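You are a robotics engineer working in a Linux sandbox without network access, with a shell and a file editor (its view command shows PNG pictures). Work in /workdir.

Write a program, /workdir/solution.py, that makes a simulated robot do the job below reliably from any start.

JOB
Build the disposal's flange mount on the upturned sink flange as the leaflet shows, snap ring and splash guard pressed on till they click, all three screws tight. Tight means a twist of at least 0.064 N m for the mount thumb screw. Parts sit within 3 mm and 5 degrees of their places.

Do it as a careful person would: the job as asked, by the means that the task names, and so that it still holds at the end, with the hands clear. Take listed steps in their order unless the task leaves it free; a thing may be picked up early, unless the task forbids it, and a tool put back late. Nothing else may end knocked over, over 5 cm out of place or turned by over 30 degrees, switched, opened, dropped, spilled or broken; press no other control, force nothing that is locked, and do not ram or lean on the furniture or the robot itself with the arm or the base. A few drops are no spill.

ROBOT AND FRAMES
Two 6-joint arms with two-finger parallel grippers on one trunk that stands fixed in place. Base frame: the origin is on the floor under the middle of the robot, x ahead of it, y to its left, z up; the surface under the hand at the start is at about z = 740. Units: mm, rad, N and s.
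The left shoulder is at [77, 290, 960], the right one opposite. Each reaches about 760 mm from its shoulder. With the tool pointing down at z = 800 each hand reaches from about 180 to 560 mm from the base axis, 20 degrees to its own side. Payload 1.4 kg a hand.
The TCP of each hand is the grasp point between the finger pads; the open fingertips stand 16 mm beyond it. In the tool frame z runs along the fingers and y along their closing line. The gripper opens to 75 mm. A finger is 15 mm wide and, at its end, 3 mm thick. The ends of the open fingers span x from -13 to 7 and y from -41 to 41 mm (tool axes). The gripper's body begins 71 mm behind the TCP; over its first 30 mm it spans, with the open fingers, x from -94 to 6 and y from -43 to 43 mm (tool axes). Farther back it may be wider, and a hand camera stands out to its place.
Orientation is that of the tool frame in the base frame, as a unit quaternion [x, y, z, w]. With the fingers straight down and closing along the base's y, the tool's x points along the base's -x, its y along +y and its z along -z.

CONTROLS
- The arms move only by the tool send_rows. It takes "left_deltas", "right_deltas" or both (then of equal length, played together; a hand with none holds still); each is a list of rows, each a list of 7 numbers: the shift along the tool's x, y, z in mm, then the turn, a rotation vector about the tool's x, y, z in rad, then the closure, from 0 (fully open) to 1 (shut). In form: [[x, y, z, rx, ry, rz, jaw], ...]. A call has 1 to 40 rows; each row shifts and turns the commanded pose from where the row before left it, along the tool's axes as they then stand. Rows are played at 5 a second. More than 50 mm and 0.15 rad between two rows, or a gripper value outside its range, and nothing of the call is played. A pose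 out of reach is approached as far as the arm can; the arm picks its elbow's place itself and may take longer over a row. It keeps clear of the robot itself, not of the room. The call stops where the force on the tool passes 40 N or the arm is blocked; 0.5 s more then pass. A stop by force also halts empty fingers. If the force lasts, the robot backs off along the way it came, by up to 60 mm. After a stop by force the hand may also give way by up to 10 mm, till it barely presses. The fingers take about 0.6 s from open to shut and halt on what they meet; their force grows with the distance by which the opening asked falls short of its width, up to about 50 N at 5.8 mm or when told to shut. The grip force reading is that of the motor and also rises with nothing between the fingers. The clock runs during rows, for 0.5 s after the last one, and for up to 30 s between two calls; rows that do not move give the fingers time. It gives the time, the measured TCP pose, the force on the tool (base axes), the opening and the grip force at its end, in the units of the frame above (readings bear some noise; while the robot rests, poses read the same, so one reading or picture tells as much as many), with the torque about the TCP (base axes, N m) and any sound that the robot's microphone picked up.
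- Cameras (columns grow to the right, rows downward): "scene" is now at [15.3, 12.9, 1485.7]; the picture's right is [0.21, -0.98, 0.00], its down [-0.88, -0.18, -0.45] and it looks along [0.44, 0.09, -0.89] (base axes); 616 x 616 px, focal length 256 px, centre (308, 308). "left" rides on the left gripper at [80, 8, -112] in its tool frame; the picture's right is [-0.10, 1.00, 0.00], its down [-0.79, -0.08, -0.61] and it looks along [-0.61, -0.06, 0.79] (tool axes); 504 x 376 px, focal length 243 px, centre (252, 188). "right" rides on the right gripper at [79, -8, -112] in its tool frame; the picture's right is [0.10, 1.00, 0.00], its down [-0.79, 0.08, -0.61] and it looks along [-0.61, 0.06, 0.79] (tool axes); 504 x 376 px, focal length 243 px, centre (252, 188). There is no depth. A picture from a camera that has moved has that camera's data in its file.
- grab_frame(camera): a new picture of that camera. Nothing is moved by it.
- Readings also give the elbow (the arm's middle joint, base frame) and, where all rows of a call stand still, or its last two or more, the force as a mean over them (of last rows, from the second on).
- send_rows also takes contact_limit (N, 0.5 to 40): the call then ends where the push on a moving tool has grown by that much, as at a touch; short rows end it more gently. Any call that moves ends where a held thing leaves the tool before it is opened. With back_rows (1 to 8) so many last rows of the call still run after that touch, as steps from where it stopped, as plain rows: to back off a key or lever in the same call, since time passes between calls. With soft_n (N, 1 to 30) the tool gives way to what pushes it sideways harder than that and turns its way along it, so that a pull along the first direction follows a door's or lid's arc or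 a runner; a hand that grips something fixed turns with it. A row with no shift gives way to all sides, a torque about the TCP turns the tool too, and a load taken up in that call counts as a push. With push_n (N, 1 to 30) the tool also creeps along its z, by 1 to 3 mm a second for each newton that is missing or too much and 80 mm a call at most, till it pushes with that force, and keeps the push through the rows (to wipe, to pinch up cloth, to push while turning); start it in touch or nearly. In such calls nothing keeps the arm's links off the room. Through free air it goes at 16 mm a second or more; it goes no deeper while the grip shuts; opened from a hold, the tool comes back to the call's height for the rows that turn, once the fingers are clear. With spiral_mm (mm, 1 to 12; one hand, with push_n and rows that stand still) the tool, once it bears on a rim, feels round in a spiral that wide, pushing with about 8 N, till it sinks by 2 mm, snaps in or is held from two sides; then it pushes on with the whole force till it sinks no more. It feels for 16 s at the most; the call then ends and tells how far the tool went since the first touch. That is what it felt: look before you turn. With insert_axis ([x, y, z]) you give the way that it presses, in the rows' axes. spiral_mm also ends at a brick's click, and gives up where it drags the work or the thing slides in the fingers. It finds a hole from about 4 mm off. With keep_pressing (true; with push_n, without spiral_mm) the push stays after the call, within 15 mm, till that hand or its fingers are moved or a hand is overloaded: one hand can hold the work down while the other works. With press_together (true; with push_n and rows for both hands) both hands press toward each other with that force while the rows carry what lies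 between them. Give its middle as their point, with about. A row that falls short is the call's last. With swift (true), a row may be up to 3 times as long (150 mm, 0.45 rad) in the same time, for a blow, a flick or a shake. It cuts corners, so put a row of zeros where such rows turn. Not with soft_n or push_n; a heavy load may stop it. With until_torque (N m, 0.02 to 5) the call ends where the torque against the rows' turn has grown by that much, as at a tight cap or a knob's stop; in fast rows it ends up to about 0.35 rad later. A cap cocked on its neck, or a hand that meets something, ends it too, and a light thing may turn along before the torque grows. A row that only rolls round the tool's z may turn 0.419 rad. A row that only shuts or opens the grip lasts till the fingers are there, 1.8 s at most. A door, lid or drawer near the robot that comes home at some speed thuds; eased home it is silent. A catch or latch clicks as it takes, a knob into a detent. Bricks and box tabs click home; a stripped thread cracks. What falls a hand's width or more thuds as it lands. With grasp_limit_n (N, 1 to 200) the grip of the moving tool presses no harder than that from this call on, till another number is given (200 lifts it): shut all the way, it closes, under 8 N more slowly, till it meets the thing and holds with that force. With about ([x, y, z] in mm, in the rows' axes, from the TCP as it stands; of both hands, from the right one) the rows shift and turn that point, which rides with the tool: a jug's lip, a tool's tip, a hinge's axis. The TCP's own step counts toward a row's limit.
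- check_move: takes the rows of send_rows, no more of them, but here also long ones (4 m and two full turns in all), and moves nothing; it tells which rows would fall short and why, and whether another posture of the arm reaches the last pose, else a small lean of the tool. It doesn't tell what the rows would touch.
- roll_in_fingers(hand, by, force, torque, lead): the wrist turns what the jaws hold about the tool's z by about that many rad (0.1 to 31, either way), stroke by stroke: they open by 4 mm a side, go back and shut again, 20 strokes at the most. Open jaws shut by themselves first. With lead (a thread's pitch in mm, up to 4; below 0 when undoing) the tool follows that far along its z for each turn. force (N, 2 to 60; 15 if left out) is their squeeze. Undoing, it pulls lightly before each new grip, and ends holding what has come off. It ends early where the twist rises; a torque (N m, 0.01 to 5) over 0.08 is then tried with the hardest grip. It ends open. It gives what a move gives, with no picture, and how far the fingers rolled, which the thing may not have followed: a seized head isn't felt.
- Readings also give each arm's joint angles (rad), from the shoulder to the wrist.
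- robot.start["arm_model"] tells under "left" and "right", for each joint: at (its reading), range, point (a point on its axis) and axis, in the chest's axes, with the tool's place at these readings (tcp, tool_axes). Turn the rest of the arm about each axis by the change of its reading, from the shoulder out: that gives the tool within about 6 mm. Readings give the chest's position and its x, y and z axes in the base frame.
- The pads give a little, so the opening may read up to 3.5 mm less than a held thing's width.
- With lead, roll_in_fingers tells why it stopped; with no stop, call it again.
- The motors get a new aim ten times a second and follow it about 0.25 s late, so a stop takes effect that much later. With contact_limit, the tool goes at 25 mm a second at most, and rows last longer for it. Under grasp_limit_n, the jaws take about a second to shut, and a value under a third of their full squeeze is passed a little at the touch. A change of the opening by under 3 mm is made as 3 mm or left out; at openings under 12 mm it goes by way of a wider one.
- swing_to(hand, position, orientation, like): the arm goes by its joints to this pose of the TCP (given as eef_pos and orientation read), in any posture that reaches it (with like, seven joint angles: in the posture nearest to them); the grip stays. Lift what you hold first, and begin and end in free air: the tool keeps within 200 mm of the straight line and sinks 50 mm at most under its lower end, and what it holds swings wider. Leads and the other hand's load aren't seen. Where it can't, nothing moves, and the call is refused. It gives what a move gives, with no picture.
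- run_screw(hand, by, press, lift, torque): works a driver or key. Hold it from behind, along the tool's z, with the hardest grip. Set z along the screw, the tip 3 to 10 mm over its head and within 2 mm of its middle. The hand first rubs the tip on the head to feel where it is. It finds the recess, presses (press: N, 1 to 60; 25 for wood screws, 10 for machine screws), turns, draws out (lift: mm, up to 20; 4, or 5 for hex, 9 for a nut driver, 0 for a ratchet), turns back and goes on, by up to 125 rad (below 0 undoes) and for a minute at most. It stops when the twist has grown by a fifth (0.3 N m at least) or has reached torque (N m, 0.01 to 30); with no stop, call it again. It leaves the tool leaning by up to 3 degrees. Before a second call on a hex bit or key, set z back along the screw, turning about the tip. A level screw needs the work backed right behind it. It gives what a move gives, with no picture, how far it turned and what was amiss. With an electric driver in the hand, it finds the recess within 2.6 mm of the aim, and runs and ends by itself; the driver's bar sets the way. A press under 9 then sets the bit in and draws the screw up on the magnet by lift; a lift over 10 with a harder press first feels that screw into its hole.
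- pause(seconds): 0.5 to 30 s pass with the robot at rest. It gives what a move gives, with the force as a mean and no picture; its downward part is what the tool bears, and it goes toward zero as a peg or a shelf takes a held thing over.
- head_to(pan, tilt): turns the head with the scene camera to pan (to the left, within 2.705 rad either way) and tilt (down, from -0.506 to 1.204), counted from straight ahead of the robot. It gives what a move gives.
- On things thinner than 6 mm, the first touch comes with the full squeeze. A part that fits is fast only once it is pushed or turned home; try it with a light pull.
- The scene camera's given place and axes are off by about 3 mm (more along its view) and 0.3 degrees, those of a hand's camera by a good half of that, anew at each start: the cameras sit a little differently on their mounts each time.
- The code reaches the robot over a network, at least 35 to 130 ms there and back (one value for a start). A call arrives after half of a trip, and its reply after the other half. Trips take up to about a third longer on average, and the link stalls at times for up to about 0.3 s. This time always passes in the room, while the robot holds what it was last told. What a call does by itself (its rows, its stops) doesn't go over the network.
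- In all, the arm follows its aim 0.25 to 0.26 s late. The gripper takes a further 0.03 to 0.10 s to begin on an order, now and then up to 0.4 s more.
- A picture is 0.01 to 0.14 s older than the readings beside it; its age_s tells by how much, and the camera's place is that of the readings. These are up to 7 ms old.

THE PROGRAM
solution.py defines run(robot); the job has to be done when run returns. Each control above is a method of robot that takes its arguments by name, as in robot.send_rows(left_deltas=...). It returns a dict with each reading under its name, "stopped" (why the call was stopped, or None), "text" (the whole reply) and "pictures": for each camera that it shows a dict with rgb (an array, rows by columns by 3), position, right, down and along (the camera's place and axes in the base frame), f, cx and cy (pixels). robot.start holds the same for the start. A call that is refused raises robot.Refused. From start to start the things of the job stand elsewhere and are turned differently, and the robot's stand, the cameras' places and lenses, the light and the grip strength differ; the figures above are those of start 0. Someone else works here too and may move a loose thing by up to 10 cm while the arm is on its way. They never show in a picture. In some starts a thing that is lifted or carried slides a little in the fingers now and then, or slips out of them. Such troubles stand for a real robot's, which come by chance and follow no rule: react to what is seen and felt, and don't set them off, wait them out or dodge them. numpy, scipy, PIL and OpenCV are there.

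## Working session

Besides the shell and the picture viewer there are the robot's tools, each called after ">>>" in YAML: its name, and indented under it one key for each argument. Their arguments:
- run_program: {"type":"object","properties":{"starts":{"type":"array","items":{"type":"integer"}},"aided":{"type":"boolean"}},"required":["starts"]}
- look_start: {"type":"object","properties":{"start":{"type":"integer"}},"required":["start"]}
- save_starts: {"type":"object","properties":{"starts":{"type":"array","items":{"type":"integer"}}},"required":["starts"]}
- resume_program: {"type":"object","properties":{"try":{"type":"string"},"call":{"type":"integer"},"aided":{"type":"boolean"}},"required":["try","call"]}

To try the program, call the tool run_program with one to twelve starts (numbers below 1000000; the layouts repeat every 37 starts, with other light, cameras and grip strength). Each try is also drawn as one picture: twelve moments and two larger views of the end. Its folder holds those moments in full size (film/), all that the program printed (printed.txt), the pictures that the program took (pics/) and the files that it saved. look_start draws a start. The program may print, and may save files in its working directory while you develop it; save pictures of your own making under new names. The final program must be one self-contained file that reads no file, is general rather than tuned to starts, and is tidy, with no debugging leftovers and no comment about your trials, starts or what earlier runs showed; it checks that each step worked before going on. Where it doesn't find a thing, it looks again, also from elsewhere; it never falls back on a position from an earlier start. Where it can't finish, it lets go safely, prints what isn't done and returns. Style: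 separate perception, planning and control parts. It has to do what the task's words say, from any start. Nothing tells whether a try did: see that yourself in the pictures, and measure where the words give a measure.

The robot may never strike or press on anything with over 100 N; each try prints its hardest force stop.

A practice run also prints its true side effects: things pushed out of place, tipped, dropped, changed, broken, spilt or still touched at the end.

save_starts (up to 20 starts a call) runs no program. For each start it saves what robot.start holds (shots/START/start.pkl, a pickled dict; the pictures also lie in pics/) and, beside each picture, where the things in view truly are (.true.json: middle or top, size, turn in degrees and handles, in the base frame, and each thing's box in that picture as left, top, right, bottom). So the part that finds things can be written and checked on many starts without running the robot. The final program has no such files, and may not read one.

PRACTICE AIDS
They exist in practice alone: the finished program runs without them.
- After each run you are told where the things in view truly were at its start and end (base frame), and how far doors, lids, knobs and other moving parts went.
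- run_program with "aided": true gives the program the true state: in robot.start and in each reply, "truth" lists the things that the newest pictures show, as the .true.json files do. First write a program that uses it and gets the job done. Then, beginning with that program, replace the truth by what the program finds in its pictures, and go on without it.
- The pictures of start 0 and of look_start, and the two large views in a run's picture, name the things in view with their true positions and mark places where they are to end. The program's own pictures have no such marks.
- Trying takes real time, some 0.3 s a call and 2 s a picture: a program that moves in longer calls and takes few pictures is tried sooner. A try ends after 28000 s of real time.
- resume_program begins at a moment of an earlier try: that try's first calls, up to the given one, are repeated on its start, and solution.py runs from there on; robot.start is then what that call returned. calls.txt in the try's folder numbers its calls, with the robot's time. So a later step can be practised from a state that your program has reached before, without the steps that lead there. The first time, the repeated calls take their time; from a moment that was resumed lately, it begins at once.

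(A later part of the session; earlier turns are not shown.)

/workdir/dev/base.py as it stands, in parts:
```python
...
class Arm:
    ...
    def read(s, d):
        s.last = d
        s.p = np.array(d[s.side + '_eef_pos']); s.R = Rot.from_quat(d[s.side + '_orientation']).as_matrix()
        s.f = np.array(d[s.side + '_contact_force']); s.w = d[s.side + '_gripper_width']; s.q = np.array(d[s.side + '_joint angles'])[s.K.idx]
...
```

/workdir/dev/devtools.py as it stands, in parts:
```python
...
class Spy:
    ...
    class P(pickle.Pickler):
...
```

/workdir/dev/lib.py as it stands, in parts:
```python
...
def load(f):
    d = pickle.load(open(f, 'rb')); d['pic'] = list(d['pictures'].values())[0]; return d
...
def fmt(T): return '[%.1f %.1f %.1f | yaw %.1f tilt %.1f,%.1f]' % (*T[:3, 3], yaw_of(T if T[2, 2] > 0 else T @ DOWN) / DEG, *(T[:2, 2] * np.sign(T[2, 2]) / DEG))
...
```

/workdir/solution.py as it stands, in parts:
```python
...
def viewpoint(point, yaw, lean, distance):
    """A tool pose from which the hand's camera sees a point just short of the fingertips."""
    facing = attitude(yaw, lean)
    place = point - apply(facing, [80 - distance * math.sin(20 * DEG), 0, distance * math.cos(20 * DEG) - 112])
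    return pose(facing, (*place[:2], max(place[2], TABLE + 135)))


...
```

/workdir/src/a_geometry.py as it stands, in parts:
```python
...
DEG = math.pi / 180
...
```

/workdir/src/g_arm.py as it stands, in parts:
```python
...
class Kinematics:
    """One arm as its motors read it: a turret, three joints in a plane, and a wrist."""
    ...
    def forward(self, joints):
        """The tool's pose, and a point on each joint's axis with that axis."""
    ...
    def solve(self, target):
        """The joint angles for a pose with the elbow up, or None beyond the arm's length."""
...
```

View /workdir/m.png

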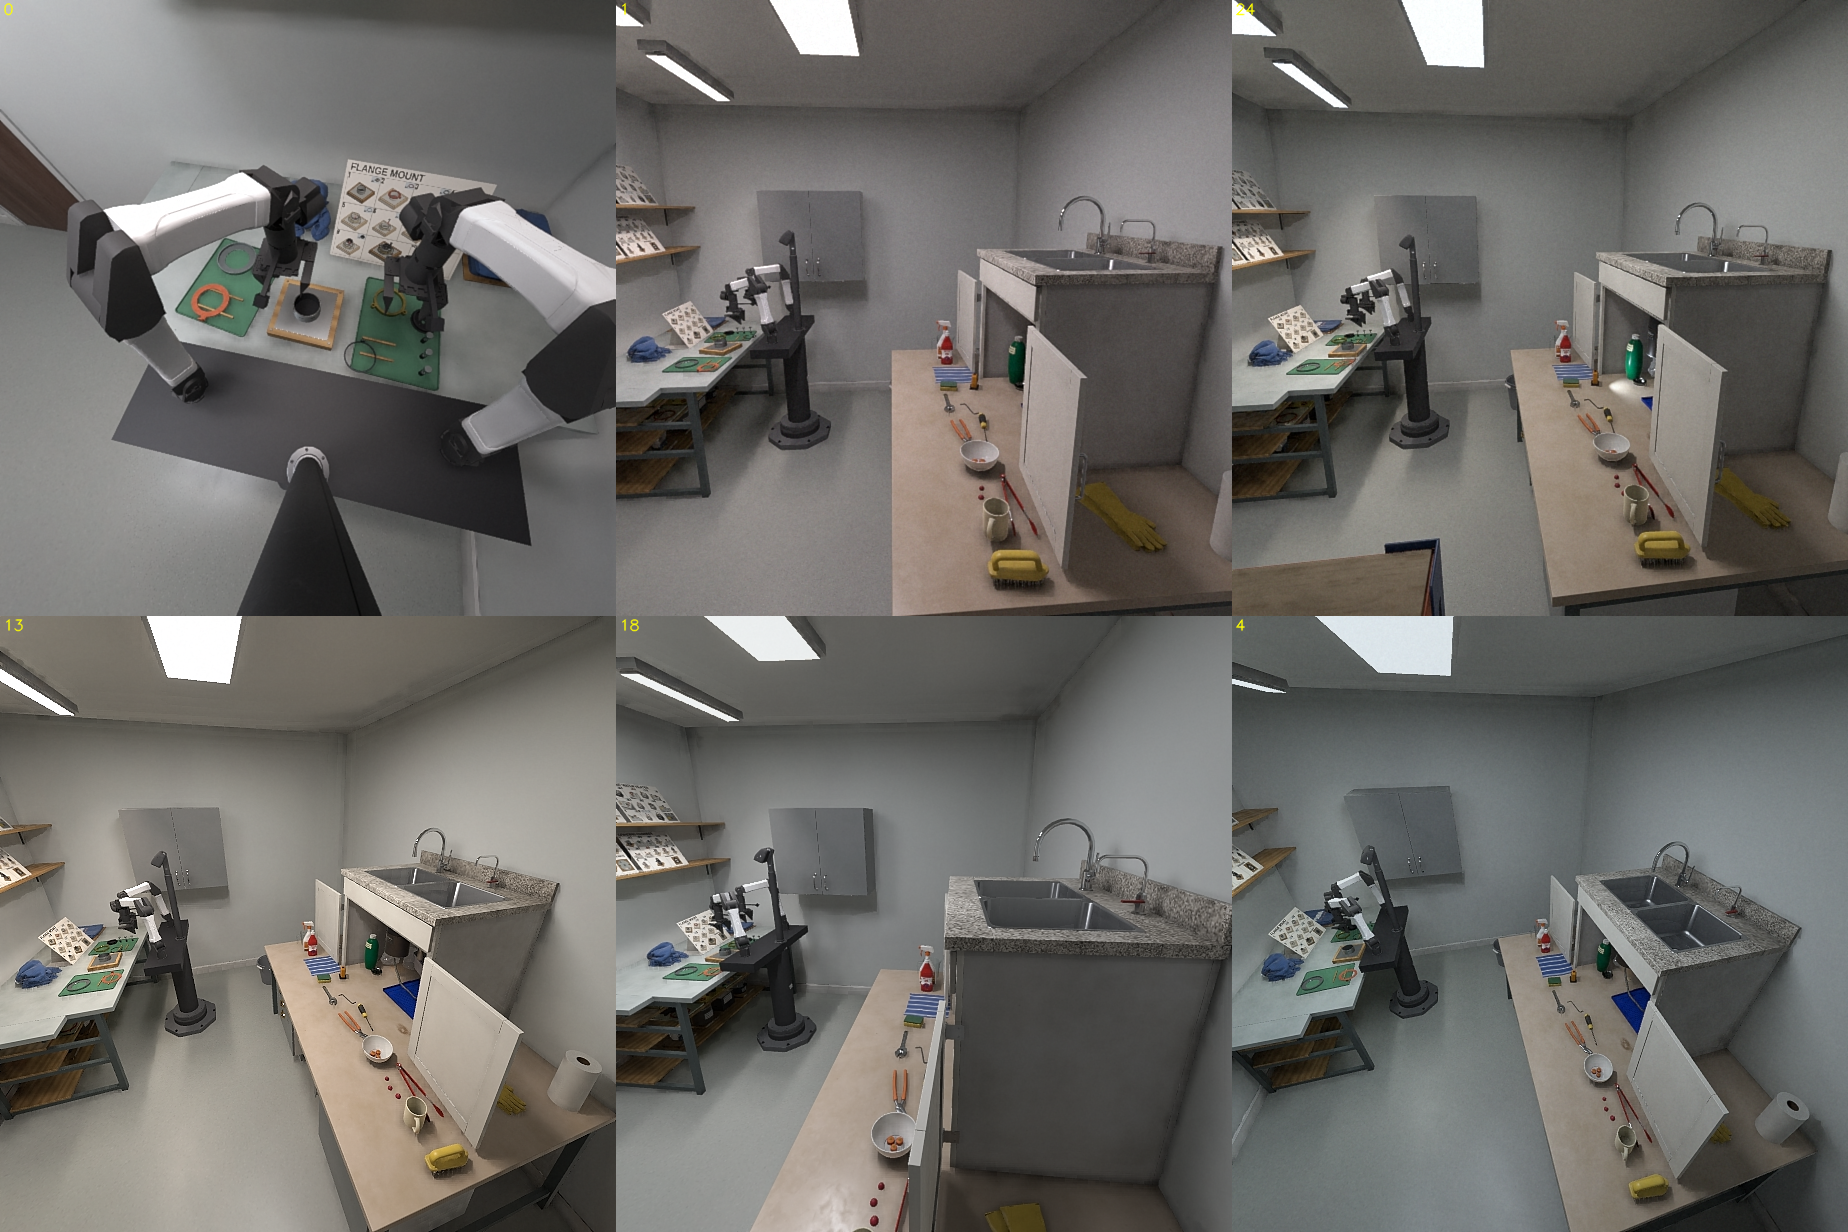

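```bash
cd /workdir; python3 - <<'EOF'
exec(open('/workdir/dev/lib.py').read())
import json
def ray(s,u,v):
    p=pickle.load(open(f'shots/{s}/start.pkl','rb'))['pictures']['scene']
    return np.array(p['position']), np.c_[p['right'],p['down'],p['along']]@[(u-p['cx'])/p['f'],(v-p['cy'])/p['f'],1]
def onz(s,u,v,z): o,d=ray(s,u,v); return o+d*(z-o[2])/d[2]
def ony(s,u,v,y): o,d=ray(s,u,v); return o+d*(y-o[1])/d[1]
print('floor line', onz(1,860-616,391,0), onz(13,230,963-616,0), onz(18,850-616,996-616,0), onz(24,1470-1232,390,0))
for y in (-500,-550,-600,-650,-700):
    print(y,'1:',ony(1,758-616,191,y),ony(1,862-616,281,y),ony(1,862-616,191,y),' 18:',ony(18,768-616,809-616,y),ony(18,865-616,895-616,y))
print(ony(18,875-616,893-616,-850),ony(18,875-616,893-616,-900))
d=pickle.load(open('shots/0/start.pkl','rb')); k=Kinematics(d['arm_model']['right'],np.array(d['chest position']))
for pt,lean in (((310,-400,740),5),((450,-400,740),10),((590,-400,740),20),((310,-270,740),5)):
    T=viewpoint(np.array(pt),.7,lean*DEG,380); q=k.solve(T); _,P,A=k.forward(q); print(pt,fmt(T),'elbow',P[2],'wrist',P[3],P[4],P[5])
ys=[]
for s in range(37):
    th={}
    for c in ('scene','left','right'):
        for t in json.load(open(f'shots/{s}/pics/000_{c}.true.json'))['things']: th[t['name']]=t['centre']
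    ys.append((s,th['mounting ring tray'][1],th.get('splash guard',[0,0])[1],th.get('flange mount leaflet',[0,0])[:2]))
print(ys)
EOF
```

```text
floor line [-424.7  -711.06    0.  ] [-440.53 -960.66    0.  ] [-330.44 -708.03    0.  ] [-381.23 -691.9    -0.  ]
-500 1: [ 292.67 -500.   1855.59] [-499.32 -500.   1119.31] [-526.61 -500.   1858.66]  18: [ 194.2  -500.   1865.16] [-605.51 -500.   1137.19]
-550 1: [ 307.99 -550.   1857.76] [-495.68 -550.   1110.62] [-523.37 -550.   1860.87]  18: [ 221.6  -550.   1866.77] [-591.96 -550.   1126.19]
-600 1: [ 323.32 -600.   1859.93] [-492.03 -600.   1101.93] [-520.13 -600.   1863.09]  18: [ 249.   -600.   1868.38] [-578.41 -600.   1115.2 ]
-650 1: [ 338.64 -650.   1862.1 ] [-488.38 -650.   1093.25] [-516.88 -650.   1865.3 ]  18: [ 276.39 -650.   1869.99] [-564.86 -650.   1104.21]
-700 1: [ 353.97 -700.   1864.27] [-484.74 -700.   1084.56] [-513.64 -700.   1867.52]  18: [ 303.79 -700.   1871.6 ] [-551.31 -700.   1093.22]
[-613.19 -850.   1082.46] [-601.22 -900.   1071.81]
(310, -400, 740) [255.6 -445.8 979.8 | yaw 40.1 tilt -3.8,-3.2] elbow [  58.21 -298.86 1223.14] wrist [ 276.2  -425.81 1223.3 ] [ 312.21 -446.81 1150.45] [ 280.46 -424.9  1114.17]
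(450, -400, 740) [379.8 -459.1 972.7 | yaw 40.1 tilt -7.6,-6.4] elbow [ 156.14 -343.45 1209.82] wrist [ 385.81 -447.47 1217.92] [ 426.81 -466.06 1147.09] [ 395.62 -445.81 1109.38]
(590, -400, 740) [490.0 -484.2 953.2 | yaw 40.1 tilt -15.0,-12.6] elbow [ 243.07 -385.   1151.41] wrist [ 467.96 -489.49 1197.72] [ 513.56 -510.72 1130.54] [ 487.39 -486.43 1091.42]
(310, -270, 740) [255.6 -315.8 979.8 | yaw 40.1 tilt -3.8,-3.2] elbow [  20.91 -300.44 1217.36] wrist [ 273.08 -296.97 1223.16] [ 317.5  -296.39 1151.96] [ 280.43 -294.89 1114.17]
[(0, -201.0, -276.0, [691.0, -159.0]), (1, -227.0, -297.0, [0, 0]), (2, -246.0, -324.0, [0, 0]), (3, -247.0, -318.0, [715.0, -199.0]), (4, -238.0, -313.0, [753.0, -149.0]), (5, -309.0, -385.0, [0, 0]), (6, -215.0, -289.0, [0, 0]), (7, -249.0, -321.0, [0, 0]), (8, -194.0, -272.0, [0, 0]), (9, -210.0, -280.0, [0, 0]), (10, -225.0, -301.0, [0, 0]), (11, -279.0, -353.0, [0, 0]), (12, -289.0, -362.0, [0, 0]), (13, -264.0, -339.0, [0, 0]), (14, -256.0, -331.0, [0, 0]), (15, -217.0, -294.0, [0, 0]), (16, -313.0, -384.0, [726.0, -265.0]), (17, -282.0, -352.0, [0, 0]), (18, -207.0, -282.0, [0, 0]), (19, -315.0, -392.0, [0, 0]), (20, -203.0, -277.0, [0, 0]), (21, -275.0, -347.0, [0, 0]), (22, -239.0, -314.0, [0, 0]), (23, -184.0, -256.0, [0, 0]), (24, -218.0, -289.0, [0, 0]), (25, -228.0, -306.0, [0, 0]), (26, -204.0, -274.0, [720.0, -164.0]), (27, -238.0, -313.0, [716.0, -146.0]), (28, -192.0, -266.0, [0, 0]), (29, -205.0, -278.0, [0, 0]), (30, -193.0, -266.0, [735.0, -159.0]), (31, -218.0, -287.0, [765.0, -156.0]), (32, -249.0, -322.0, [0, 0]), (33, -217.0, -291.0, [0, 0]), (34, -226.0, -301.0, [0, 0]), (35, -200.0, -273.0, [0, 0]), (36, -286.0, -363.0, [0, 0])]
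```

```bash
cd /workdir; ls; wc -l src/*.py dev/*.py; cat mk.sh; cat src/a_geometry.py src/b_shapes.py
```

```text
__pycache__
dev
m.png
m2.png
mk.sh
pics
runs
shots
solution.py
src
start0
    87 src/a_geometry.py
   225 src/b_shapes.py
   154 src/c_view.py
   153 src/d_find.py
    82 src/e_bench.py
   154 src/g_arm.py
   224 src/h_plan.py
   180 src/k_hand.py
   249 src/m_job.py
   378 src/n_steps.py
   121 dev/base.py
    21 dev/cal.py
    36 dev/cal2.py
    55 dev/devtools.py
    17 dev/e1.py
    30 dev/e2.py
    26 dev/e3.py
    16 dev/e4.py
    33 dev/e5.py
    40 dev/fing.py
    80 dev/fit.py
    78 dev/geo.py
    29 dev/kin.py
    43 dev/lib.py
    15 dev/mont.py
    18 dev/pm.py
    23 dev/t.py
    27 dev/t2.py
    10 dev/t3.py
    14 dev/t4.py
    20 dev/t5.py
    10 dev/t6.py
    23 dev/t7.py
    38 dev/t8.py
    11 dev/t9.py
    12 dev/tab.py
    13 dev/top.py
    20 dev/viz.py
    23 dev/vm.py
    15 dev/z2.py
    33 dev/zoom.py
  2836 total
#!/bin/sh
# mk.sh [STOP [RESUME]] : development build
cd /workdir; cat src/[a-y]_*.py dev/devtools.py > solution.py
echo "STOP = ${1:-99}; RESUME = '${2}'" >> solution.py
[ -n "$3" ] && cat "$3" >> solution.py
python3 -m py_compile solution.py && echo built
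"""Builds the disposal's flange mount on the upturned sink flange.

Units are mm, rad and N. A pose is a 4 x 4 matrix. The parts of this file:
geometry, perception, planning, control, and the job itself.
"""
import itertools
import math

import cv2
import numpy as np
from scipy.spatial.transform import Rotation

# ======================================================================
# Geometry
# ======================================================================

TABLE = 740.0
UP = np.array([0.0, 0.0, 1.0])
DEG = math.pi / 180


def rotation(vector):
    return cv2.Rodrigues(np.array(vector, float))[0]


def rotation_vector(matrix):
    return Rotation.from_matrix(matrix[:3, :3]).as_rotvec()


def pose(matrix=np.eye(3), place=(0, 0, 0)):
    result = np.eye(4)
    result[:3, :3], result[:3, 3] = matrix[:3, :3], place
    return result


def shift(x, y, z):
    return pose(place=(x, y, z))


def turn(x=0.0, y=0.0, z=0.0):
    return pose(rotation((x, y, z)))


def level(x, y, z, yaw):
    return pose(rotation((0, 0, yaw)), (x, y, z))


def inverse(frame):
    return pose(frame[:3, :3].T, -frame[:3, :3].T @ frame[:3, 3])


def apply(frame, points):
    return np.asarray(points, float) @ frame[:3, :3].T + frame[:3, 3]


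def nudged(frame, step):
    """The frame, shifted by step[:3] and turned about its origin by step[3:]."""
    return pose(rotation(step[3:]) @ frame[:3, :3], frame[:3, 3] + step[:3])


def offset(frame, origin):
    """The step that nudges origin to frame."""
    return np.r_[frame[:3, 3] - origin[:3, 3], rotation_vector(frame[:3, :3] @ origin[:3, :3].T)]


def yaw_of(frame):
    return math.atan2(frame[1, 0] - frame[0, 1], frame[0, 0] + frame[1, 1])


def laid(frame, height):
    """The frame, made level at a height."""
    return level(*frame[:2, 3], height, yaw_of(frame))


def tilt_of(frame):
    return math.acos(min(1.0, abs(frame[2, 2])))


def wrap(angle, period=2 * math.pi):
    return (angle + period / 2) % period - period / 2


def norm(vector):
    return float(np.linalg.norm(vector))


DOWN = turn(y=math.pi)


# ======================================================================
# Perception: what the things look like
# ======================================================================

# How an edge differs from its outside, in brightness, warmth and greenness.
ANY, BRIGHT, DARK = (0, 0, 0), (1, 0, 0), (-1, 0, 0)
WARM, COOL, NOT_GREEN, BLACK = (0, 1, 0), (0, -1, 0), (0, 0, -1), (-0.8, 0, -0.6)
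# An edge counts always, where its wall faces the camera, or where it faces away.
ALWAYS, FRONT, BACK = 0, 1, -1


class Shape:
    """Points on a thing's edges, and the solid rings that may hide them.

    Key edges belong to the marks that tell how the thing is turned; folds counts the turns that look alike.
    """

    def __init__(self, folds=0):
        self.rows, self.posts, self.solids, self.tabs = np.zeros((0, 14)), [], [], []
        self.folds, self.mark, self.skin = folds, None, None

    def _add(self, points, tangents, normals, look, side, key):
        tail = np.tile([*look, side, key], (len(points), 1))
        self.rows = np.vstack([self.rows, np.hstack([points, tangents, normals, tail])])

    def circle(self, radius, z, look, side=ALWAYS, centre=(0, 0), hole=False, key=False):
        count = max(12, int(round(radius)) * 2)
        angle = np.arange(count) * 2 * math.pi / count
        out = np.c_[np.cos(angle), np.sin(angle), 0 * angle]
        self._add(radius * out + [*centre, z], np.cross(UP, out), -out if hole else out, look, side, key)

    def line(self, start, end, normal, look, side=ALWAYS, count=5, key=False):
        start, end = np.array(start, float), np.array(end, float)
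        share = (np.arange(count)[:, None] + 1) / (count + 1)
        ones = np.ones((count, 1))
        self._add(start + share * (end - start), ones * (end - start) / norm(end - start),
                  ones * normal, look, side, key)

    def square(self, half, z, look, side, count=20):
        for out in (-1, 1):
            self.line((out * half, -half, z), (out * half, half, z), (out, 0, 0), look, side, count)
            self.line((-half, out * half, z), (half, out * half, z), (0, out, 0), look, side, count)

    def wall(self, radius, bottom, top, look, **options):
        """The outline of a round wall: its foot in front and its top behind."""
        self.circle(radius, bottom, look, FRONT, **options)
        self.circle(radius, top, look, BACK, **options)

    def post(self, radius, bottom, top, look, centre=(0, 0), count=5, key=False):
        """An upright cylinder, whose side edges depend on the viewpoint."""
        self.posts.append((np.array(centre, float), radius, bottom, top, look, count, key))

    def solid(self, inner, outer, bottom, top, centre=(0, 0)):
        self.solids.append((np.array(centre, float), inner, outer, bottom, top))

    def colour(self, radius, z, low, high):
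        """A circle on the thing's face, and the bounds of the brightness, warmth and greenness there."""
        angle = np.arange(36) * 10 * DEG
        self.skin = np.c_[radius * np.cos(angle), radius * np.sin(angle), z + 0 * angle], low, high

    def hides(self, points, eye, slack=0.3, count=None):
        hidden, ray = np.zeros(len(points), bool), eye - points
        rise = np.where(np.abs(ray[:, 2]) < 1e-6, 1e-6, ray[:, 2])
        for centre, inner, outer, bottom, top in self.solids[:count]:
            a, b = (bottom + slack - points[:, 2]) / rise, (top - slack - points[:, 2]) / rise
            enter, leave = np.maximum(np.minimum(a, b), 0), np.minimum(np.maximum(a, b), 1)
            start, run = points[:, :2] - centre, ray[:, :2]
            closest = np.clip(-(start * run).sum(1) / ((run * run).sum(1) + 1e-9), enter, leave)
            near, first, last = (np.hypot(*(start + run * t[:, None]).T) for t in (closest, enter, leave))
            hidden |= (leave > enter) & (near < outer - slack) & (np.maximum(first, last) > inner + slack)
        return hidden

    def gap(self, points):
        """The least distance of these points from the thing."""
        least = math.inf
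        for centre, inner, outer, bottom, top in self.solids + self.tabs:
            radius, z = np.hypot(*(points[:, :2] - centre).T), points[:, 2]
            least = min(least, np.hypot(radius - radius.clip(inner, outer), z - z.clip(bottom, top)).min())
        return least

    def edges(self, eye):
        """The rows of the edge points that can be seen from eye."""
        sides = Shape()
        for centre, radius, bottom, top, look, count, key in self.posts:
            towards = eye[:2] - centre
            if norm(towards) > 3 * radius:
                for sign in (-1, 1):
                    angle = math.atan2(towards[1], towards[0]) + sign * math.acos(radius / norm(towards))
                    out = np.array([math.cos(angle), math.sin(angle)])
                    foot = centre + radius * out
                    sides.line((*foot, bottom), (*foot, top), (*out, 0), look, count=count, key=key)
        rows = np.vstack([self.rows, sides.rows])
        facing = ((eye - rows[:, :3]) * rows[:, 6:9]).sum(1)
        return rows[(rows[:, 12] * facing >= 0) & ~self.hides(rows[:, :3], eye)]


NECK_RADIUS, NECK_BORE, NECK_TOP = 42.0, 39.0, 74.0
LUG_RING, LUG_TOP = 56.7, 16.0
LUG_ANGLES = np.array([90, 210, 330]) * DEG
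SCREW_LENGTH, HEAD_FOOT = 50.5, 42.0
GREY = (0.42, -0.1, -0.04), (1.0, 0.13, 0.09)


def board_shape():
    shape = Shape(folds=4)
    shape.square(100, 30, WARM, BACK)
    shape.square(100, 0, WARM, FRONT, count=10)
    shape.square(82, 32, COOL, BACK)
    shape.square(82, 30, COOL, FRONT)
    shape.circle(NECK_BORE, NECK_TOP, BRIGHT, hole=True, key=True)
    shape.solid(NECK_BORE, NECK_RADIUS, 30, NECK_TOP)
    shape.solid(-1, 100, 0, 30)
    return shape


def tabbed_ring_shape(inner, outer, half_width, tab_inner, tab_outer, height, look, colours):
    """A flat ring with an upright tab on its x axis."""
    shape, thickness, middle = Shape(folds=1), 2.8, (tab_inner + tab_outer) / 2
    shape.wall(outer, 0, thickness, look)
    shape.wall(inner, 0, thickness, look, hole=True)
    shape.solid(inner, outer, 0, thickness)
    section = [(middle, z) for z in np.arange(4, height - 0.5, 1.0)]
    for sign in (-1, 1):
        y, out = sign * half_width, (0, sign, 0)
        shape.line((middle, y, thickness), (middle, y, height), out, look, count=4, key=True)
        if tab_inner > outer:
            shape.line((outer, y, 0), (tab_outer, y, 0), out, look, FRONT, key=True)
            shape.line((outer, y, thickness), (tab_inner, y, thickness), out, look, BACK, key=True)
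            section += [(r, 1.5) for r in np.linspace(outer + 3, middle, 5)]
    shape.line((tab_outer, -half_width, height), (tab_outer, half_width, height), (1, 0, 0), look, BACK, key=True)
    shape.line((tab_inner, -half_width, height), (tab_inner, half_width, height), (-1, 0, 0), look, BACK, key=True)
    shape.tabs.append((np.array([middle, 0]), -1, half_width, 0, height))
    shape.mark = np.array(section), 0.0, half_width / middle
    shape.colour((inner + outer) / 2, thickness, *colours)
    return shape


def backup_ring_shape():
    shape = Shape()
    shape.circle(68.5, 12.5, ANY)
    shape.circle(64.8, 12.5, ANY, FRONT, hole=True)
    shape.circle(64.8, 2.5, ANY, FRONT, hole=True)
    shape.wall(42.9, 0.3, 2.5, ANY, hole=True)
    shape.solid(42.9, 68.5, 0, 2.5)
    shape.solid(64.8, 68.5, 0, 12.5)
    shape.colour(50, 2.5, *GREY)
    return shape


def mounting_ring_shape():
    shape, foot, top = Shape(folds=3), 0.9, LUG_TOP - 0.9
    centres = LUG_RING * np.c_[np.cos(LUG_ANGLES), np.sin(LUG_ANGLES)]
    for radius, hole in ((50.6, False), (42.5, True)):
        shape.wall(radius, foot, top, WARM, hole=hole)
        shape.circle(radius, top, BRIGHT, FRONT, hole=hole)
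    shape.solid(42.5, 50.6, 0, top)
    for centre in centres:
        shape.wall(7, foot, top, WARM, centre=centre, key=True)
        shape.circle(7, top, BRIGHT, FRONT, centre, key=True)
        shape.circle(3.2, top - 1, BRIGHT, centre=centre, hole=True, key=True)
        shape.post(7, 0, top, WARM, centre, count=3, key=True)
        shape.solid(4.2, 7, 0, top, centre)
    places = shape.rows[:, :2]
    off_wall = np.linalg.norm(places, axis=1) > 51.1
    off_lugs = np.linalg.norm(places[:, None] - centres, axis=2).min(1) > 7.5
    shape.rows = shape.rows[np.where(shape.rows[:, 13] > 0, off_wall, off_lugs)]
    section = [(r, z) for r in (53, 55, 58, 60) for z in (top, 10, 5)]
    shape.mark = np.array(section), LUG_ANGLES[0], 6 / LUG_RING
    shape.colour(46.5, top, (0.4, 0.07, 0.025), (1.0, 0.4, 0.15))
    return shape


def guard_shape():
    shape = Shape(folds=8)
    shape.wall(42.5, 8, 11.2, BLACK)
    shape.circle(38.2, 21, BLACK, BACK)
    shape.circle(38.2, 21, BRIGHT, FRONT)
    shape.circle(33, 21, BRIGHT, FRONT, hole=True)
    shape.circle(33, 3.5, DARK, FRONT, hole=True)
    shape.wall(5.4, 0, 3.5, ANY, hole=True)
    shape.solid(33, 38.2, 0, 21)
    shape.solid(33, 42.5, 8, 11.2)
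    shape.solid(5.4, 33, 0, 3.5)
    shape.colour(20, 3.5, (0.15, -0.1, -0.07), (0.54, 0.14, 0.04))
    return shape


def screw_shape(sleeve=False):
    shape = Shape()
    shape.circle(9.7, SCREW_LENGTH, ANY)
    shape.circle(9.7, HEAD_FOOT, ANY, FRONT)
    shape.post(9.7, HEAD_FOOT, SCREW_LENGTH, ANY, count=3)
    shape.post(2.8, 17, HEAD_FOOT, ANY, count=7)
    shape.circle(5, 17, ANY)
    shape.solid(-1, 9.7, HEAD_FOOT, SCREW_LENGTH)
    shape.solid(-1, 2.8, 0, SCREW_LENGTH)
    shape.solid(-1, 5, 15, 17)
    if sleeve:
        shape.post(7.3, -3, 15, BLACK)
        shape.wall(7.3, -3, 15, BLACK)
    else:
        shape.post(2.8, 0, 15, ANY, count=6)
        shape.circle(2.5, 0, ANY, FRONT)
    shape.colour(5, SCREW_LENGTH, *GREY)
    return shape


BOARD, BACKUP_RING, MOUNTING_RING, GUARD = board_shape(), backup_ring_shape(), mounting_ring_shape(), guard_shape()
GASKET = tabbed_ring_shape(42.0, 60.1, 8.1, 72.6, 75.8, 16, WARM, ((0.45, 0.17, -0.2), (1.0, 0.5, -0.05)))
SNAP_RING = tabbed_ring_shape(42.55, 47, 7.2, 45, 48.3, 14.5, BLACK, ((0.15, -0.13, -0.07), (0.85, 0.12, 0.12)))
SCREW, SCREW_IN_SLEEVE = screw_shape(), screw_shape(sleeve=True)


def finger_shape(opening):
    shape = Shape()
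    for sign in (-1, 1):
        def at(x, y, z):
            return x, sign * (opening / 2 + y), z
        shape.line(at(6.6, 2.08, 14), at(6.4, 6.21, -8), (0, sign, 0), DARK, count=12)
        shape.line(at(6.6, 7.34, -14), at(6.6, 20.35, -45), (0, sign, 0), DARK, count=12)
        shape.line(at(-16.3, -0.28, 0), at(-44, 1.67, -30), (0, -sign, 0), DARK, count=12)
        shape.line(at(4.6, 0.3, 16.4), at(4.6, 2.2, 16.4), (0.8, 0, 0.6), DARK, count=3)
    return shape
```

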